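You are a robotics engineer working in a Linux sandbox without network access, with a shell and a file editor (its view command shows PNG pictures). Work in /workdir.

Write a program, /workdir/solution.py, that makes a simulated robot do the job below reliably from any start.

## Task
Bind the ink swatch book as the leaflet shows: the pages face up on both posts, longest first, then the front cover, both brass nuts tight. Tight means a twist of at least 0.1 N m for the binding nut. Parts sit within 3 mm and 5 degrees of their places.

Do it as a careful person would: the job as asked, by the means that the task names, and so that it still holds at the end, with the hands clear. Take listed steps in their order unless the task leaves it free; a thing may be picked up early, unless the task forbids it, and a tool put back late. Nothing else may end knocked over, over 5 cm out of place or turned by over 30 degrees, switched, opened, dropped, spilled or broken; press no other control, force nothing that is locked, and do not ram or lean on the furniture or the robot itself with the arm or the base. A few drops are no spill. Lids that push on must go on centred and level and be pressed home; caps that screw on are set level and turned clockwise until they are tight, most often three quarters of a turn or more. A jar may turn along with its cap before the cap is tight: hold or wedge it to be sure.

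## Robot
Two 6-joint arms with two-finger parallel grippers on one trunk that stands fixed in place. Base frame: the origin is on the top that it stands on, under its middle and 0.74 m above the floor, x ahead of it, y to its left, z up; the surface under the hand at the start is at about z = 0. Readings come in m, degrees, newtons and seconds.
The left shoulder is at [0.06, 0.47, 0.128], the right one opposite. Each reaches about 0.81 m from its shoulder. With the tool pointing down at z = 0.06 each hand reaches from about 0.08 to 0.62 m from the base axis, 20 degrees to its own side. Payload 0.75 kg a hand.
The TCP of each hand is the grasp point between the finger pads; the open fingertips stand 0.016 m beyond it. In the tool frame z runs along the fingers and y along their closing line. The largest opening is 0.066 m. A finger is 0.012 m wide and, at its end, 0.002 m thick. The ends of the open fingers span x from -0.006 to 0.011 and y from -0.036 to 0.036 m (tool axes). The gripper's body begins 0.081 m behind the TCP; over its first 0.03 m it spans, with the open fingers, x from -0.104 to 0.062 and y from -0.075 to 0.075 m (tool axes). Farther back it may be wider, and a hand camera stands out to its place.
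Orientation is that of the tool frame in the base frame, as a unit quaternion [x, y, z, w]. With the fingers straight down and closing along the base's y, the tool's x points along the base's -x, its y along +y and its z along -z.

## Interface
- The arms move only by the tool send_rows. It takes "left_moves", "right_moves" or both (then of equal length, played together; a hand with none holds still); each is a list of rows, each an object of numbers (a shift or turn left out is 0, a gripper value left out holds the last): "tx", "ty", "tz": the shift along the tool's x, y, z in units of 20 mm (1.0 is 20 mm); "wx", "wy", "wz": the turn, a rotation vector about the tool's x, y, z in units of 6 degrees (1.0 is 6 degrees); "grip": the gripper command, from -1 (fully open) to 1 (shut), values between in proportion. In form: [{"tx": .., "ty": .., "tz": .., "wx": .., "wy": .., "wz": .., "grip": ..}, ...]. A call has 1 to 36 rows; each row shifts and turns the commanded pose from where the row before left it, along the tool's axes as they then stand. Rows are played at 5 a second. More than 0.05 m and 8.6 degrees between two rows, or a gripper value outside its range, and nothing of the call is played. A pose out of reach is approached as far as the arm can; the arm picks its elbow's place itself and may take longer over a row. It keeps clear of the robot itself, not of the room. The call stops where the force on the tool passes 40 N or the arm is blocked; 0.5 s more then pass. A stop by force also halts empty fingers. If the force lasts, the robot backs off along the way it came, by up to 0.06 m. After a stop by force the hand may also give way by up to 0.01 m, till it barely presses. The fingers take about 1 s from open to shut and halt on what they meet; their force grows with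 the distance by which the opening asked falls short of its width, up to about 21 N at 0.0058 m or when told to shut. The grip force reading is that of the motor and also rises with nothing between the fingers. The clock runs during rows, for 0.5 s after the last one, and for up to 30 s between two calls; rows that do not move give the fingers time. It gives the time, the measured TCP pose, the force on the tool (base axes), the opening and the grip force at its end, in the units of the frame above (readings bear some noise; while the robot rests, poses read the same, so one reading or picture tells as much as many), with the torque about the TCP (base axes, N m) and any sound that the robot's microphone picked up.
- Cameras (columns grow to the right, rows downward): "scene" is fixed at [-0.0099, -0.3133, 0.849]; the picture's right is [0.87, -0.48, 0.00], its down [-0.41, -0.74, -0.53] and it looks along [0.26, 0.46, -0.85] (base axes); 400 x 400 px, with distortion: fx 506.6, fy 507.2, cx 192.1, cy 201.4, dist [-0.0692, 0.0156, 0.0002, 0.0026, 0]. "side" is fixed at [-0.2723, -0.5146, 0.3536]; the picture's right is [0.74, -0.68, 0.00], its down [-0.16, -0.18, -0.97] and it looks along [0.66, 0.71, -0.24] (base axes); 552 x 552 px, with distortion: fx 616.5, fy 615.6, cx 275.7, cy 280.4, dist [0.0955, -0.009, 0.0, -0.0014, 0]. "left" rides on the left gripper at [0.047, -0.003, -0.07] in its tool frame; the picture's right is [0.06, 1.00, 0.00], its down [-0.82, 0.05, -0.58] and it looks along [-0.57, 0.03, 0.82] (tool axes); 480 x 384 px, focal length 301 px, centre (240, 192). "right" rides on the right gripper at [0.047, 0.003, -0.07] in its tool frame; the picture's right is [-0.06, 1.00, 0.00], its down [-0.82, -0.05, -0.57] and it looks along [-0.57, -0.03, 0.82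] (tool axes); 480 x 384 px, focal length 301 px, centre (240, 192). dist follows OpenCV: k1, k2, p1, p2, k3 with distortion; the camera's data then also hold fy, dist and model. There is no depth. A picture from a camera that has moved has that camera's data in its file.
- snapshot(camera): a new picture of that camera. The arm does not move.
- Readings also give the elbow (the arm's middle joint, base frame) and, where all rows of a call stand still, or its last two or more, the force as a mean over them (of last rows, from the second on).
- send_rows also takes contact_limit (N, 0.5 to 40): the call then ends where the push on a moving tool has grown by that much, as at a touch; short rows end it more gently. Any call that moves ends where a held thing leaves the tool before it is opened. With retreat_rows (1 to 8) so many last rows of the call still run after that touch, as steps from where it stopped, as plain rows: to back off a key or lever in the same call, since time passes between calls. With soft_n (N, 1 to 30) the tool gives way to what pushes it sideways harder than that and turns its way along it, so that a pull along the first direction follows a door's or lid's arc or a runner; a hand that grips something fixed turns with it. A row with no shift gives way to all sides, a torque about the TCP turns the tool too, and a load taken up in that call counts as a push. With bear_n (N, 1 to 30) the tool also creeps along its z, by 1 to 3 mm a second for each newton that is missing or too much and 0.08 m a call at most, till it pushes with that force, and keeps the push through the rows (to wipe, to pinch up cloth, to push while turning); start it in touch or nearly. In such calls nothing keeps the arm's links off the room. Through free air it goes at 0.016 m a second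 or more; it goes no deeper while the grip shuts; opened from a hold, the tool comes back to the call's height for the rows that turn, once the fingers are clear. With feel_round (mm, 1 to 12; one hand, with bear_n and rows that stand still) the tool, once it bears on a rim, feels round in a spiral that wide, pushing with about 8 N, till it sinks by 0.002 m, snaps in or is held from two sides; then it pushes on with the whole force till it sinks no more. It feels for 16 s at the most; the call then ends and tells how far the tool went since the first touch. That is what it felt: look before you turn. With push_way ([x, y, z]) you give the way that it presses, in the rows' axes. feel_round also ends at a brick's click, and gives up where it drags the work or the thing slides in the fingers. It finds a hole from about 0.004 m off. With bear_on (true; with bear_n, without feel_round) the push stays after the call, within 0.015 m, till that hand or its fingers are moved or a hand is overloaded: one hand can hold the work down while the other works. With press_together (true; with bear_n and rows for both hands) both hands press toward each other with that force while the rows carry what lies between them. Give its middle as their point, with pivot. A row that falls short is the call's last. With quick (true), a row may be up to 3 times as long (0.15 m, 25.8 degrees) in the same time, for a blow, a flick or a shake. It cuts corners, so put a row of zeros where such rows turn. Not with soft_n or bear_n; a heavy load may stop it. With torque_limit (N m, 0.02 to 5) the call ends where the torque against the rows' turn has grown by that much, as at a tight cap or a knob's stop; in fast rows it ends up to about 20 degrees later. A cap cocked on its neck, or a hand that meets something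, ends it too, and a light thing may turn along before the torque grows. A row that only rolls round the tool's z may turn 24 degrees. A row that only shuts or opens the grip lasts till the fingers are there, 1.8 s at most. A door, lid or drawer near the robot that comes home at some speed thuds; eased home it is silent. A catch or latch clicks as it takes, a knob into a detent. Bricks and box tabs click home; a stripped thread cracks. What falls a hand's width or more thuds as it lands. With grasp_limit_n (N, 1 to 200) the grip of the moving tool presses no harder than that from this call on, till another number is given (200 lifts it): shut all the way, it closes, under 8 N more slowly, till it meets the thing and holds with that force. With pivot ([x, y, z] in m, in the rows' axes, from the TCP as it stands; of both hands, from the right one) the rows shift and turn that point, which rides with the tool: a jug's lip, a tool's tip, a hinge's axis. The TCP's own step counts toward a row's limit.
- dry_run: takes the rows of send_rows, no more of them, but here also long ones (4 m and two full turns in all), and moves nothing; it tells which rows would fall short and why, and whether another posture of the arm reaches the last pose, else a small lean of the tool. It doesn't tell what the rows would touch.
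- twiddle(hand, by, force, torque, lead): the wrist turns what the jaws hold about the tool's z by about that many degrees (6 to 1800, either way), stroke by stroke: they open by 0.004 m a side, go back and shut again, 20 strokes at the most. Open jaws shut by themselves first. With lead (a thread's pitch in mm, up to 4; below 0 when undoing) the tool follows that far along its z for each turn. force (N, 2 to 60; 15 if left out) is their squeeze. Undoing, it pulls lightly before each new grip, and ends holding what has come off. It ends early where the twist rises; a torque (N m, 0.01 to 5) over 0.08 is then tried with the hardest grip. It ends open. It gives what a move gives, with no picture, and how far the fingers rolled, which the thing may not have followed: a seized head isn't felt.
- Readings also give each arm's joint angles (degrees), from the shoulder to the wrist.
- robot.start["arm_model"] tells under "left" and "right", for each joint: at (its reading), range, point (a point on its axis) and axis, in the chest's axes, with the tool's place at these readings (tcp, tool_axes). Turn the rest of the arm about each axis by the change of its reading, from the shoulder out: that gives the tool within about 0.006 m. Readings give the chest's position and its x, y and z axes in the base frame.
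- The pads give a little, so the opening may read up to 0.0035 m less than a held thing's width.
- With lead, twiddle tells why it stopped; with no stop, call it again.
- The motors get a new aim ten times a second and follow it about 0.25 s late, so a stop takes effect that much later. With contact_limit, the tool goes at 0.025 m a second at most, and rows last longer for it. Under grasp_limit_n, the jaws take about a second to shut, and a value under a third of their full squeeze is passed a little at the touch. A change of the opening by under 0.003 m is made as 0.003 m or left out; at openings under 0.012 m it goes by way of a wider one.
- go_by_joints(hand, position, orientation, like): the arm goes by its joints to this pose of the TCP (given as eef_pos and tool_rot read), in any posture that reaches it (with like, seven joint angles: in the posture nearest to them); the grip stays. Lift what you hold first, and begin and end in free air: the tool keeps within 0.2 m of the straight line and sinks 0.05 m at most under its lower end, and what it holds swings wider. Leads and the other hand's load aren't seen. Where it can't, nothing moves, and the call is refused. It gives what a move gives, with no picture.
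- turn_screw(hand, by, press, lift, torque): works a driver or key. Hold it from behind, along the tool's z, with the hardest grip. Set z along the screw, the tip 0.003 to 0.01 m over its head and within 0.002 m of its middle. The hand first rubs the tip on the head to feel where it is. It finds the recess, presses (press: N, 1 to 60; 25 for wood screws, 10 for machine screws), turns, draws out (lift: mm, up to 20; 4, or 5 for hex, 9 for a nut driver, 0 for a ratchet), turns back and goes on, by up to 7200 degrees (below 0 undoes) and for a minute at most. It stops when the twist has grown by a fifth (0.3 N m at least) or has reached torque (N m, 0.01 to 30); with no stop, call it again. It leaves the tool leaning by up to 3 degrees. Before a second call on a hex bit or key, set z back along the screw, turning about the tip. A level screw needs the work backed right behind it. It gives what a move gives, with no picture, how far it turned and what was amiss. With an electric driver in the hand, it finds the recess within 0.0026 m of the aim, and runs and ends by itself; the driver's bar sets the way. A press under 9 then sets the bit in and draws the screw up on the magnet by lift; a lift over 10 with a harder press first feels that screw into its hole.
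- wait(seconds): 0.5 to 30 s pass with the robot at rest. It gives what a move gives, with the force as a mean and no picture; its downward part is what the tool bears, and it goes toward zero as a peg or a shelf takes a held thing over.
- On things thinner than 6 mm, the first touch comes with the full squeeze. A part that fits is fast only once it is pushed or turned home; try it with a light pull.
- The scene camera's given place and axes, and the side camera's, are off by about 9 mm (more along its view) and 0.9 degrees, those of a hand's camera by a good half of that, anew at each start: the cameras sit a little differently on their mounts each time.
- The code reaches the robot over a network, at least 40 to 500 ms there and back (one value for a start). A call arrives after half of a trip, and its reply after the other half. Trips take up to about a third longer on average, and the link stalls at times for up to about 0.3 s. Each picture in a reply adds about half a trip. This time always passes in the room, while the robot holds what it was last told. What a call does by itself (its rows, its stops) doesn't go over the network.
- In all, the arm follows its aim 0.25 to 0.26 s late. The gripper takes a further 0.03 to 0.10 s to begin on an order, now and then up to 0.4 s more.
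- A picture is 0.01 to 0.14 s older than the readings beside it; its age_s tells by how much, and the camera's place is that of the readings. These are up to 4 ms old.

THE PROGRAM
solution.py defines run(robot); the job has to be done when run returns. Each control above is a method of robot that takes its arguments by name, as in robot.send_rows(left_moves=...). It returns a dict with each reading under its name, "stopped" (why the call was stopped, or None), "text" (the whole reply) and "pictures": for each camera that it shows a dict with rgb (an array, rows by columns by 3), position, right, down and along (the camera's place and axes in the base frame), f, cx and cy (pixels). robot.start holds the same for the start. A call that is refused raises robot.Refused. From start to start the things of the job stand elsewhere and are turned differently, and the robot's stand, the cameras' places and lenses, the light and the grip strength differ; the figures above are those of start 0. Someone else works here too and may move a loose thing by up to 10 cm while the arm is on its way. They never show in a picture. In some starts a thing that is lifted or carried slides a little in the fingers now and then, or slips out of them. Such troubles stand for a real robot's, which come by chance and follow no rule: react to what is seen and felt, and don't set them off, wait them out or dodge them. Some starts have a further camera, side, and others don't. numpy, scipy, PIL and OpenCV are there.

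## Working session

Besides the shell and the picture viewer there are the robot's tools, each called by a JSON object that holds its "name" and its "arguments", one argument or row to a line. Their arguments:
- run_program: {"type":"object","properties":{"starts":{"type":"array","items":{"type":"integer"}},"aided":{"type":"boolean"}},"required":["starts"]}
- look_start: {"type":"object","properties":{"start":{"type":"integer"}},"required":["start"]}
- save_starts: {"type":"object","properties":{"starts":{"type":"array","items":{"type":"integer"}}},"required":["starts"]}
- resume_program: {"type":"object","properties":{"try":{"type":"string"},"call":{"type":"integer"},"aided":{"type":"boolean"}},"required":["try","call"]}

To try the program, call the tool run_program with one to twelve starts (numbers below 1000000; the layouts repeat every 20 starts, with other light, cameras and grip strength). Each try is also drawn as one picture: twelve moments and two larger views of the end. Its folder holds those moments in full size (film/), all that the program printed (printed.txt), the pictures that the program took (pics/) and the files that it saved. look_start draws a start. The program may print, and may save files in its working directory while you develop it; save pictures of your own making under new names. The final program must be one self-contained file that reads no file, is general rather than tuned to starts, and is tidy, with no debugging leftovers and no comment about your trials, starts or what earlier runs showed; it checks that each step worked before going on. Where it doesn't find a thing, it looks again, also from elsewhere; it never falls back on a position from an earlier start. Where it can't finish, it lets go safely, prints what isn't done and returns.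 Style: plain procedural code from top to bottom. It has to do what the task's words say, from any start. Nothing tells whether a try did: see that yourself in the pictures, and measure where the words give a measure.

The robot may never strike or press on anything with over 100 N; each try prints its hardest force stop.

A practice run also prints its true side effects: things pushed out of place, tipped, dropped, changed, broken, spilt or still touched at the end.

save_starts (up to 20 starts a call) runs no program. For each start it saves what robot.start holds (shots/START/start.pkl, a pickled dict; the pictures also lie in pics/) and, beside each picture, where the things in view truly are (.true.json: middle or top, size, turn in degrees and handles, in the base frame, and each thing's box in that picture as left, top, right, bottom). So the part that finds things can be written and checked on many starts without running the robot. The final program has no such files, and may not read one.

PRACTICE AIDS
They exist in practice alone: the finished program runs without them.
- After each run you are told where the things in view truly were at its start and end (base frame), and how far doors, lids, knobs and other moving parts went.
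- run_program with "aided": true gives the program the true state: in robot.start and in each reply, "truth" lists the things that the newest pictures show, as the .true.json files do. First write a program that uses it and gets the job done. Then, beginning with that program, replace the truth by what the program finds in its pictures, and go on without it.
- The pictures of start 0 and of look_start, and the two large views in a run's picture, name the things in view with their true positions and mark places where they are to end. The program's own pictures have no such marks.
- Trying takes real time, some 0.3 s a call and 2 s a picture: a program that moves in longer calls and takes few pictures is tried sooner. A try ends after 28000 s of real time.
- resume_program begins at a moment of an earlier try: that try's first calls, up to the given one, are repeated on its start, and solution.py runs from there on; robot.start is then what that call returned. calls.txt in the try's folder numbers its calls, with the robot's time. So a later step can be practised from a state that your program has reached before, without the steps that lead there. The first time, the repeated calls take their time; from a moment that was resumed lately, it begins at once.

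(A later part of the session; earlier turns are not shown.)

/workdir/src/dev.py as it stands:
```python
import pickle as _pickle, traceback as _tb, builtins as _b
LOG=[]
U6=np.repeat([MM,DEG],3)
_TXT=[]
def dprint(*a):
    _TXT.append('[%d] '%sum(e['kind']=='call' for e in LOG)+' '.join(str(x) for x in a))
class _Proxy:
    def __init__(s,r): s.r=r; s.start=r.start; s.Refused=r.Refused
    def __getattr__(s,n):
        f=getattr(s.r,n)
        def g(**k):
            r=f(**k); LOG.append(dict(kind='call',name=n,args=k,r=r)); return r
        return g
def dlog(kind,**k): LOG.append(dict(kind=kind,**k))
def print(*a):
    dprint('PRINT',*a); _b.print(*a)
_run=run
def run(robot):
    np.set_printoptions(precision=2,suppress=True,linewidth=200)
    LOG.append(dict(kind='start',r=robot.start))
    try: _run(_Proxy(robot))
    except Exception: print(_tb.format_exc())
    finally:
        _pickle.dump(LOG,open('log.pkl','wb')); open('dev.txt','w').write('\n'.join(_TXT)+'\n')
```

```bash
cd /workdir && cp solution.py keep_021.py; for s in 6 3 5 1; do echo "=== $s"; sed -n '/=====/,$p' runs/021_start$s/dev.txt | grep -v "score\|grid\|holes\|jig\|see \|File\|\^\^" | cut -c1-130 | head -$([ $s = 1 ] && echo 45 || echo 24); done
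```

```text
=== 6
[19] ===== purple left
[28]   grasp miss [ 0.46 -0.46 -0.85]
[29]   gap 0.0512
[42]   down 36.1 [-0.2   1.23 36.81 -0.2   1.13 36.73] [-0.2, 0.2, 4.1]
[44]   down 32.1 [ 0.59  0.27 32.85  0.58  0.45 31.28] [0.6, -0.5, 2.4]
[46]   down 28.2 [ 0.81 -0.79 29.01  0.81 -0.75 28.72] [-0.5, -1.2, 2.4]
[48]   down 24.3 [ 0.96 -0.32 28.29  0.96 -0.39 28.62] [-1.8, 2.6, 8.9]
[73] PRINT Traceback (most recent call last):
    try: _run(_Proxy(robot))
    bind_sheet(arms, name, seen)
    look_around(arms, name, seen, [name])
    raise Unfinished(f"the {name} was not found")
<run_path>.Unfinished: the purple was not found

=== 3
[19] ===== purple left
[28]   grasp miss [-0.13  0.24 -0.09]
[29]   gap 0.0512
[42]   down 36.1 [-0.77  0.18 36.82 -0.77 -0.17 36.67] [0.4, 0.0, 0.8]
[44]   down 32.1 [-0.95 -0.88 32.96 -0.95 -0.88 32.52] [0.3, -0.1, 1.4]
[46]   down 28.2 [ 0.7   0.61 27.99  0.69  0.46 28.79] [-0.3, 0.4, 1.5]
[48]   down 24.3 [ 0.67  0.68 27.72  0.66  0.71 28.49] [-2.4, 2.6, 9.8]
[55] FOUND purple [ 1.18 -4.11  6.93] 1.5484140312728487 8.746992687752963
[55] ===== purple left
[66] FOUND purple [ 0.87  0.91 19.49] -0.0471327436784104 6.494345395765574
[66] ===== purple left
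[76] FOUND purple [ 1.19  0.95 19.53] -0.008063372247163641 6.347518675791036
[76] ===== purple left
[86] FOUND purple [ 1.12  0.63 20.  ] 0.10759696060015593 5.635961969465122
[86] ===== purple left
[96] FOUND purple [ 1.29  0.85 20.11] 0.15794854327297278 6.470166346534261
[96] ===== purple left
[106] FOUND purple [ 1.22  0.55 19.16] -0.0005624531607522479 5.691109751870068
[106] PRINT Traceback (most recent call last):
    try: _run(_Proxy(robot))
    bind_sheet(arms, name, seen)
    raise Unfinished(f"the {name} sheet could not be put on the posts")
<run_path>.Unfinished: the purple sheet could not be put on the posts

=== 5
[19] ===== purple right
[34] fingers 1.0 [-0.42 -0.55  0.29] [-0.1   0.41 -0.38]
[34] ERR off [ 0.   -0.3   0.29 -2.17 -1.49  1.56] seat [0.02 0.03 0.01] [-0.09 -0.12  0.01] sag [-0.13 -0.17 -0.28  0.57]
[43]   grasp miss [-0.69  0.69  0.71]
[44]   gap 0.0517
[67]   down 36.1 [ 0.28  0.65 35.55  0.28  0.27 35.35] [0.5, 1.3, 1.6]
[69]   down 32.1 [ 1.05  0.47 30.45  1.05  0.7  30.99] [0.7, 1.3, 1.2]
[71]   down 28.2 [ 0.54  0.93 29.02  0.54  0.98 29.3 ] [0.9, 0.0, 2.0]
[73]   down 24.3 [-1.17  1.17 29.11 -1.17  0.94 28.34] [1.1, -2.7, 10.3]
[95] FOUND purple [-2.12  1.44 21.7 ] -0.15313642680351974 4.221370647769777
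[95] FOUND purple [ 5.31  1.51 20.47] -0.3115878926150217 2.7838559780873506
[95] ===== purple left
[106] FOUND purple [-1.95  0.58 26.2 ] 0.2398442226762735 2.5308239987070587
[106] ===== purple left
[116] FOUND purple [-1.48  1.45 22.59] 0.04744331544569646 5.009809528447361
[116] ===== purple left
[126] FOUND purple [-1.77  0.84 23.46] 0.25702740219275344 5.169542936301837
[126] ===== purple left
[139] FOUND purple [-1.84  0.94 23.43] 0.1360228191479518 5.272530558067413
[139] ===== purple left
[149] FOUND purple [-1.66  1.34 22.36] -0.02087504415263155 4.401417466416735
[149] PRINT Traceback (most recent call last):
    try: _run(_Proxy(robot))
    bind_sheet(arms, name, seen)
=== 1
[19] ===== purple left
[28]   grasp miss [ 0.52 -0.23  0.53]
[29]   gap 0.0513
[52]   down 36.1 [-0.61 -0.17 36.14 -0.61 -0.32 36.16] [0.5, 0.7, 2.3]
[54]   down 32.1 [ 0.33  0.22 33.05  0.33  0.18 32.79] [1.1, -0.9, 2.2]
[56]   down 28.2 [-0.09 -0.76 27.24 -0.09 -0.81 27.26] [0.8, -0.6, 2.1]
[58]   down 24.3 [ 0.13 -0.83 24.37  0.13 -0.98 24.24] [0.0, -0.9, 1.6]
[60]   down 20.4 [ 0.57  0.13 20.12  0.57  0.04 20.4 ] [-0.1, -1.3, 2.6]
[62]   down 16.4 [-0.17  0.26 16.52 -0.17  0.09 16.59] [-0.6, -1.3, 1.7]
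[64]   down 12.5 [-0.41 -0.03 13.25 -0.41  0.19 13.2 ] [-1.8, 0.7, 4.4]
[67]   seated True [-0.07 -0.28  7.14 -0.07 -0.19  7.18] 0.006 0.5435443718445543
[71] FOUND cover [ 28.7  159.11  17.55] 0.198711722122141 2.8436040155274265
[73] FOUND blue [-208.17  -33.05   11.22] -2.801784197020738 1.747062964250747
[73] FOUND yellow [-200.05  153.75   18.49] 3.547425760761254 2.1401925806257998
[73] FOUND red [-192.12   62.29   15.72] -1.0505333878673222 1.8849955358718216
[73] ===== blue left
[82]   grasp miss [ 0.74 -0.45  4.58]
[83]   grasp miss [ 0.74 -0.55  4.48]
[84]   grasp miss [ 0.65 -0.64  4.48]
[85]   grasp miss [ 0.65 -0.74  4.38]
[87]   gap 0.0512
[150]   down 35.9 [-1.56 -0.21 34.85 -1.57  0.16 34.92] [-0.2, 0.4, 1.7]
[152]   down 31.8 [-1.02 -0.61 32.05 -1.03 -0.22 31.3 ] [0.0, 2.2, 0.7]
[154]   down 27.8 [-0.17  0.22 28.36 -0.17  0.45 28.8 ] [0.5, -1.8, 2.2]
[156]   down 23.7 [ 0.76  1.06 27.93  0.75  1.13 28.75] [-3.1, 3.3, 10.7]
[175] FOUND blue [ 1.51  0.79 21.97] -0.17160361420283657 8.0856101025245
[175] ===== blue left
[185] FOUND blue [ 1.35  0.61 21.99] -0.04442859610457692 8.70656647619557
[185] ===== blue left
[195] FOUND blue [ 1.23  0.77 21.98] -0.22752629992998616 9.040913386285094
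[195] ===== blue left
[205] FOUND blue [ 1.63  0.58 21.75] -0.1362368783519717 8.39243566641425
[205] ===== blue left
[215] FOUND blue [ 1.3   0.79 21.93] -0.1616216722896177 9.174568489346196
[215] FOUND blue [ 1.31  0.72 22.64] -0.12701774933379784 6.527695509634787
[215] ===== blue left
[225] FOUND blue [ 1.44  0.34 21.67] -0.19152291654459838 8.447161231372265
[225] PRINT Traceback (most recent call last):
    try: _run(_Proxy(robot))
    bind_sheet(arms, name, seen)
    raise Unfinished(f"the {name} sheet could not be put on the posts")
<run_path>.Unfinished: the blue sheet could not be put on the posts
```

```bash
cd /workdir && ls && wc -l src/*.py && cat b.sh && cat exp_main.py
```

```text
b.sh
build.py
c1.py
c10.py
c11.py
c12.py
c13.py
c2.py
c20.py
c21.py
c22.py
c23.py
c24.py
c25.py
c26.py
c27.py
c3.py
c4.py
c5.py
c6.py
c7.py
c8.py
c9.py
dv.py
exp_cal.py
exp_ctl.py
exp_main.py
exp_nut.py
exp_nut2.py
exp_pick.py
exp_state.py
exp_step.py
exp_survey.py
film.py
fit0.py
g1.py
g2.py
g3.pkl
g3.py
g4.py
g5.py
geo0.py
keep_021.py
kin0.py
mkstate.py
pics
runs
shots
solution.py
src
start0
t1.py
t2.py
v
   93 src/a_base.py
  271 src/b_vision.py
  194 src/c_arm.py
  214 src/d_look.py
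   24 src/dev.py
  152 src/e_sheets.py
  154 src/f_nuts.py
 1102 total
#!/bin/sh
python3 build.py src/a_base.py src/b_vision.py src/c_arm.py src/d_look.py src/e_sheets.py src/f_nuts.py "$@" src/dev.py && python3 -c "import ast;ast.parse(open('solution.py').read())"


def st(arms): dlog('state', arms=[{k: (v if not isinstance(v, (np.ndarray, list)) else v.copy()) for k, v in a.items() if k not in ('robot', 'reply')} for a in arms])


def do_nuts(arms, seen):
    posts = np.c_[HOLES * MM, (0, 0)]
    users = []
    for post in posts:
        users.append(fit_nut(arms, post, seen))
        rise(users[-1])
        set_grip(users[-1], OPEN)
        st(arms)
    for arm, post in zip(users, posts):
        call_up(arms, arm)
        dprint('===== recheck')
        go_to_nut(arm, post)
        tighten(arm, post)
        rise(arm)
    for arm in arms:
        park(arm)
    dprint('DONE')


def run(robot):
    arms = [make_arm(robot, hand) for hand in ("left", "right")]
    seen = {}
    find_book(arms)
    for name in SHEETS:
        st(arms)
        bind_sheet(arms, name, seen)
    st(arms)
    do_nuts(arms, seen)
```

```bash
cd /workdir && cat src/a_base.py src/b_vision.py
```

```text
"""Bind the ink swatch book: six pages and the front cover onto two posts, then two nuts.

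Places are kept in the book's frame: origin at the back cover's flush end, on its centre line
and on the board; x along the cover, y toward the posts, z up. A sheet has the same frame on
its top face, a nut has its frame in the middle of its top face.
"""
import cv2
import numpy as np
from numpy.linalg import inv, norm
from scipy.ndimage import gaussian_filter1d
from scipy.optimize import least_squares
from scipy.spatial.transform import Rotation

MM = 0.001
DEG = np.pi / 180

# The parts (mm), in the leaflet's order.
SHEETS = {"purple": 156, "blue": 148, "green": 140, "yellow": 132, "pink": 124, "red": 116,
          "cover": 106}
HOLES = np.array([[13.0, 15.0], [93.0, 15.0]])
SHEET_THICKNESS = 3 * MM
POST_TOP = 35 * MM
RAIL_TOP = 9 * MM
NUT_HEIGHT = 12 * MM
NUT_WALL = 9 * MM
BOARD_TOP = 6 * MM
LEAFLET_FOOT = 220 * MM
GRID_PITCH = 25.32
COLOURS = {"board": (72, 73, 77), "purple": (130, 72, 160), "blue": (48, 84, 142),
           "green": (58, 135, 72), "yellow": (195, 145, 38), "pink": (235, 155, 172),
           "red": (170, 40, 48), "cover": (50, 49, 52), "white": (230, 226, 215),
           "label": (222, 200, 148), "wood": (200, 162, 112), "brass": (170, 125, 42),
           "hole": (22, 22, 22)}

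JOINTS = [0, 1, 3, 4, 5, 6]
OPEN = 66 * MM


class Unfinished(Exception):
    """A step that could not be done."""


# ---------------------------------------------------------------- poses

def pose(shift=(0, 0, 0), turn=(0, 0, 0)):
    matrix = np.eye(4)
    matrix[:3, :3] = cv2.Rodrigues(np.array(turn, float))[0]
    matrix[:3, 3] = shift
    return matrix


def yawed(shift, yaw):
    return pose(shift, (0, 0, yaw))


def turn_of(matrix):
    return Rotation.from_matrix(matrix[:3, :3]).as_rotvec()


def yaw_of(matrix):
    return np.arctan2(matrix[1, 0], matrix[0, 0])


def tilt_of(matrix):
    return np.arccos(min(abs(matrix[2, 2]), 1.0))


def difference(start, end):
    """Shift and turn from start to end, in the axes of start."""
    step = inv(start) @ end
    return np.r_[step[:3, 3], turn_of(step)]


def between(start, end, share):
    step = difference(start, end) * share
    return start @ pose(step[:3], step[3:])


def apply(matrix, points):
    return np.asarray(points) @ matrix[:3, :3].T + matrix[:3, 3]


def from_axes(position, *axes):
    matrix = pose(position)
    matrix[:3, :3] = Rotation.from_matrix(np.column_stack(axes)).as_matrix()
    return matrix


def tool_down(position, heading, lean):
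    """Fingers down, the camera's side toward heading, the fingertips leaning that way."""
    return yawed(position, heading) @ pose(turn=(np.pi, 0, 0)) @ pose(turn=(0, lean, 0))


# ---------------------------------------------------------------- models of the parts
# A model is an array of short edge pieces: middle, half length, the direction to the inner
# side, the usual change of log colour toward that side (all zero for a thin light line), and
# whether other things may show behind the edge.

def contrast(inner, outer, outline=False):
    return np.r_[np.log((np.array(COLOURS[inner]) + 15.0) / (np.array(COLOURS[outer]) + 15.0)), outline]


def edge_pieces(start, end, inward, change, step=8.0, trim=1.5):
    start, end = np.array(start, float), np.array(end, float)
    length = norm(end - start)
    way = (end - start) / length
    count = max(1, round((length - 2 * trim) / step))
    half = (length - 2 * trim) / count / 2
    return [np.r_[np.r_[start + way * (trim + half * (2 * i + 1)), way * half, inward] * MM, change]
            for i in range(count)]


def line_pieces(start, end, height, change, **options):
    way = np.subtract(end, start) / norm(np.subtract(end, start))
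    return edge_pieces((*start, height), (*end, height), (-way[1], way[0], 0), change, **options)


def outline_pieces(corners, height, change):
    return [piece for i, corner in enumerate(corners)
            for piece in line_pieces(corners[i - 1], corner, height, change)]


def box_pieces(x0, x1, y0, y1, change):
    return outline_pieces([(x0, y0), (x1, y0), (x1, y1), (x0, y1)], 0, change)


def circle_pieces(middle, radius, change, count):
    ways = [np.array([np.cos(a), np.sin(a)]) for a in np.arange(count) * 2 * np.pi / count]
    return [np.r_[np.r_[middle + radius * way, 0, -way[1] * 2 * radius / count,
                        way[0] * 2 * radius / count, 0, -way, 0] * MM, change] for way in ways]


def sheet_model(name):
    length = SHEETS[name]
    pieces = box_pieces(0, length, -26, 26, contrast(name, "board", True))
    if name == "cover":
        pieces += box_pieces(18, 88, -22, 0, contrast("label", name))
    else:
        pieces += box_pieces(4, length - 12, -22, 4, contrast("white", name))
    for hole in HOLES:
        pieces += circle_pieces(hole, 3.3, contrast("hole", name, True), 8)
    return np.array(pieces)


def nut_model():
    middle = np.zeros(2)
    return np.array(circle_pieces(middle, 11.65, contrast("brass", "board", True), 24)
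                    + circle_pieces(middle, 2.7, contrast("hole", "brass", True), 12))


def jig_model():
    bracket = np.array([(-10.4, -36.4), (23.5, -36.4), (23.5, -26.6), (-0.5, -26.6),
                        (-0.5, 26.6), (23.5, 26.6), (23.5, 36.4), (-10.4, 36.4)])
    change = contrast("wood", "board")
    return np.array(outline_pieces(bracket, 3.5, change)
                    + outline_pieces((164, 0) - bracket, 3.5, change))


def grid_model():
    pieces = []
    for x in 81.9 + GRID_PITCH * np.arange(-12, 13):
        for y in 59.8 + GRID_PITCH * np.arange(-5, 6):
            for end in ((x + GRID_PITCH, y), (x, y + GRID_PITCH)):
                pieces += line_pieces((x, y), end, 0, np.zeros(4), step=GRID_PITCH, trim=0.5)
    pieces = np.array(pieces)
    return pieces[(abs(pieces[:, 0] - 82 * MM) > 95 * MM) | (abs(pieces[:, 1]) > 37 * MM)]


def fingers_model(gap):
    """The outline of the fingers' ends as their camera sees it, in the tool's frame."""
    edges = [((8.4, 0, 16.1), (-1.55, 0, 16), (0, 1, 0)), ((-1.55, 0, 16), (-18.7, 4.8, -30), (0, 1, 0)),
             ((8.4, 1.3, 16.1), (14.5, 15.6, -15.4), (-1, 0, 0))]
    middle = np.array([0, gap / MM / 2, 0])
    return np.array([piece for mirror in ((1, 1, 1), (1, -1, 1)) for start, end, inward in edges
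                     for piece in edge_pieces((start + middle) * mirror, (end + middle) * mirror,
                                              np.multiply(inward, mirror), (-0.5, -0.5, -0.5, 0), 3.0, 1.0)])


MODELS = {name: sheet_model(name) for name in SHEETS}
MODELS.update(nut=nut_model(), jig=jig_model())
MODELS["board"] = np.vstack([MODELS["jig"], grid_model()])


# ---------------------------------------------------------------- finding models in pictures

def line_layer(rgb):
    """Thin light lines, in units of the picture's grain; nothing near strong edges."""
    grey = np.log(rgb.mean(axis=2) + 15)
    wide = cv2.GaussianBlur(grey, (0, 0), 2.5)
    lines = cv2.GaussianBlur(grey, (0, 0), 0.8) - wide
    slope = np.hypot(*np.gradient(wide))
    calm = cv2.dilate(slope, np.ones((7, 7), np.uint8)) < 0.02
    grain = 1.5 * np.median(abs(lines[calm])) + 0.0005 if calm.any() else 1.0
    return np.clip(lines / grain, -4, 4) * calm


def project(view, points):
    """Pixels of points given in the camera's frame."""
    return points[..., :2] / np.maximum(points[..., 2:], MM) * view["f"] + view["centre"]


def hide(view, points):
    """A copy of the view in which the hull of these points (camera frame) is not looked at."""
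    hull = cv2.convexHull(np.clip(project(view, points), -4000, 4000).astype(np.int32))
    return dict(view, free=cv2.fillConvexPoly(view["free"].copy(), hull, 0))


def is_free(view, pixels):
    height, width = view["free"].shape
    column, row = np.round(pixels).astype(int).T
    inside = (column >= 3) & (column < width - 3) & (row >= 3) & (row < height - 3)
    return inside & (view["free"][row.clip(0, height - 1), column.clip(0, width - 1)] > 0)


def edge_profiles(view, placed, model, reach):
    """How well each visible piece matches at each offset across it; 1 is a clear match."""
    middle = project(view, apply(placed, model[:, :3]))
    half = project(view, apply(placed, model[:, :3] + model[:, 3:6])) - middle
    inward = project(view, apply(placed, model[:, :3] + model[:, 6:9])) - middle
    shown = (is_free(view, middle) & is_free(view, middle + 0.7 * half)
             & is_free(view, middle - 0.7 * half))
    model, middle, half, inward = model[shown], middle[shown], half[shown], inward[shown]
    across = half[:, ::-1] * (-1, 1) / (norm(half, axis=1, keepdims=True) + 1e-9)
    across *= np.sign((across * inward).sum(axis=1, keepdims=True))
    offsets = np.arange(-reach - 3, reach + 3.1, 0.5)
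    if not len(model):
        return model, middle, across, offsets[6:-6], np.zeros((0, len(offsets) - 12))
    along = np.linspace(-1, 1, 25)
    spots = (middle[:, None, None] + along[:, None, None] * half[:, None, None]
             + offsets[:, None] * across[:, None, None]).astype(np.float32)
    values = cv2.remap(view["layers"], spots.reshape(len(model), -1, 2), None, cv2.INTER_LINEAR,
                       borderMode=cv2.BORDER_REPLICATE)
    values = values.reshape(len(model), len(along), len(offsets), 4).mean(axis=1)
    colour = values[..., :3] / (values[..., :3].mean(axis=1, keepdims=True) + 15)
    slope = 12 * gaussian_filter1d(colour, 1.8, axis=1, order=1)
    change = model[:, 9:12]
    size = (change ** 2).sum(axis=1, keepdims=True)
    match = np.einsum("nsc,nc->ns", slope, change) / np.maximum(size, 1e-9)
    match = np.where(model[:, 12:] > 0, norm(slope, axis=2), np.where(size > 0, match, values[..., 3] / 2.5))
    return model, middle, across, offsets[6:-6], match[:, 6:-6]


def best_picture_shift(across, offsets, match):
    """The shift in the picture that lines up the most pieces."""
    steps = offsets[::2]
    shifts = np.stack(np.meshgrid(steps, steps), axis=-1).reshape(-1, 2)
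    shifts = shifts[norm(shifts, axis=1) <= offsets[-1]]
    index = np.round((shifts @ across.T - offsets[0]) * 2).astype(int)
    blurred = gaussian_filter1d(match.clip(0, 1), offsets[-1] / 4, axis=1)
    return shifts[blurred[np.arange(len(match)), index].sum(axis=1).argmax()]


def fit_model(view, guess, model, spread, reach=8):
    """Refine a model's pose in the camera's frame. spread: how far it may shift and turn.

    Returns the pose, the pieces in view and which of them match.
    """
    pivot = np.zeros(3)
    state = np.zeros(6)
    placed = guess
    for stage, radius in enumerate([reach, max(reach // 2, 4), 4, 3, 3]):
        seen, middle, across, offsets, match = edge_profiles(view, placed, model, radius)
        if len(seen) < 8:
            return guess, model, np.zeros(len(model), bool)
        expected = np.zeros(len(seen))
        if stage == 0:
            pivot = seen[:, :3].mean(axis=0)
            expected = across @ best_picture_shift(across, offsets, match)
        inner = match[:, 1:-1]
        peaks = (inner >= match[:, :-2]) & (inner > match[:, 2:]) & (inner > 0.2)
        nearness = np.exp(-((offsets[1:-1] - expected[:, None]) / radius) ** 2)
        index = (peaks * np.tanh(inner) * nearness).argmax(axis=1) + 1
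        before, peak, after = (match[np.arange(len(seen)), index + k] for k in (-1, 0, 1))
        found = offsets[index] + 0.25 * (before - after) / np.minimum(before - 2 * peak + after, -1e-9)
        trust = peaks.any(axis=1) * np.tanh(2 * peak.clip(0)) ** 2
        target = middle + np.where(trust > 0, found, 0)[:, None] * across
        misses = np.where(trust > 0, found - expected, 0)
        for width in np.geomspace(radius / 1.5, radius / 5, 4):
            weight = trust / (1 + (misses / width) ** 2) ** 2 / (width / 1.5) ** 2
            slopes = piece_slopes(view, placed, seen[:, :3], pivot, across)
            misses = ((target - project(view, apply(placed, seen[:, :3]))) * across).sum(axis=1)
            state += np.linalg.solve(slopes.T @ (slopes * weight[:, None]) + np.diag(spread ** -2.0),
                                     slopes.T @ (weight * misses) - state / spread ** 2)
            placed = guess @ pose(pivot + state[:3], state[3:]) @ pose(-pivot)
            misses = ((target - project(view, apply(placed, seen[:, :3]))) * across).sum(axis=1)
    return placed, seen, (trust > 0) & (abs(misses) < 0.8)


def piece_slopes(view, placed, points, pivot, across):
    """Pixels that each piece moves across itself per shift and turn of the model."""
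    spots = apply(placed, points)
    depth = spots[:, 2:]
    push = np.c_[across, -(across * spots[:, :2] / depth).sum(axis=1)] * view["f"] / depth
    push = push @ placed[:3, :3]
    return np.c_[push, np.cross(points - pivot, push)]


def colour_at(view, placed, xs, ys, percentile):
    pixels = project(view, apply(placed, np.array([(x, y, 0) for x in xs for y in ys]) * MM))
    column, row = np.round(pixels[is_free(view, pixels)]).astype(int).T
    if len(row) < 8:
        return None
    return np.log(np.percentile(view["layers"][row, column, :3], percentile, axis=0) + 15)


def sheet_name(view, placed):
    """Which sheet lies at this pose, by its colour against that of its light print."""
    body = colour_at(view, placed, range(4, 103, 3), (7, 9, 21, 23), 50)
    light = colour_at(view, placed, range(20, 86, 2), (-20.5, -1.5, 2.5), 80)
    if body is None or light is None:
        return None
    seen = light - body
    misses = {}
    for name in SHEETS:
        known = contrast("label" if name == "cover" else "white", name)[:3]
        if np.corrcoef(seen, known)[0, 1] > 0.82:
            misses[name] = norm(seen - known)
    return min(misses, key=misses.get, default=None)


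def spread_of(shift, lift, tilt, yaw):
    return np.array([shift * MM, shift * MM, lift * MM, tilt * DEG, tilt * DEG, yaw * DEG])


def search_model(view, camera, model, height, middle, radius, yaws, cell=2 * MM):
    """Poses of a level model within radius of middle, the best first, each with its score."""
    centre = model[:, :3].mean(axis=0)
    margin = int(np.ceil(norm(model[:, :2] - centre[:2], axis=1).max() / cell)) + 1
    count = 2 * int(radius / cell) + 1
    ticks = (np.arange(2 * (count + 2 * margin)) - count - 2 * margin + 0.5) * cell / 2
    xs, ys = np.meshgrid(middle[0] + ticks, middle[1] + ticks)
    ground = np.stack([xs, ys, np.full_like(xs, height + centre[2])], axis=-1)
    pixels = project(view, apply(inv(camera), ground)).astype(np.float32)
    top = cv2.remap(view["layers"][..., :3], pixels, None, cv2.INTER_LINEAR,
                    borderMode=cv2.BORDER_REPLICATE)
    free = cv2.remap(view["free"], pixels, None, cv2.INTER_NEAREST)[::2, ::2]
    top = np.log(cv2.GaussianBlur(cv2.resize(top, free.shape[::-1], interpolation=cv2.INTER_AREA),
                                  (0, 0), 0.7) + 15)
    slope_y, slope_x = np.gradient(top, axis=(0, 1))
    changes, kinds = np.unique(model[:, 9:12], axis=0, return_inverse=True)
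    fields = []
    for change in changes:
        dx, dy = (slope @ (change / (change @ change)).astype(np.float32) for slope in (slope_x, slope_y))
        scale = free / np.sqrt(dx ** 2 + dy ** 2 + 0.12 ** 2)
        fields.append((dx * scale, dy * scale))
    best, best_yaw = np.full((count, count), -1.0), np.zeros((count, count))
    for yaw in yaws:
        turn = yawed((0, 0, 0), yaw)
        cells = np.round(apply(turn, model[:, :3] - centre)[:, :2] / cell).astype(int) + margin
        score = np.zeros((count, count), np.float32)
        for (i, j), (nx, ny, _), kind in zip(cells, apply(turn, model[:, 6:9] / MM), kinds.ravel()):
            dx, dy = fields[kind]
            score += float(nx) * dx[j:j + count, i:i + count] + float(ny) * dy[j:j + count, i:i + count]
        best_yaw[score > best] = yaw
        best = np.maximum(best, score)
    results = []
    for _ in range(4):
        j, i = np.unravel_index(best.argmax(), best.shape)
        spot = np.r_[middle[:2] + (np.array([i, j]) - count // 2) * cell, height]
        results.append((best[j, i] / len(model), yawed(spot, best_yaw[j, i]) @ pose(-centre * (1, 1, 0))))
        cv2.circle(best, (int(i), int(j)), int(6 * MM / cell), -1.0, -1)
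    return results
```

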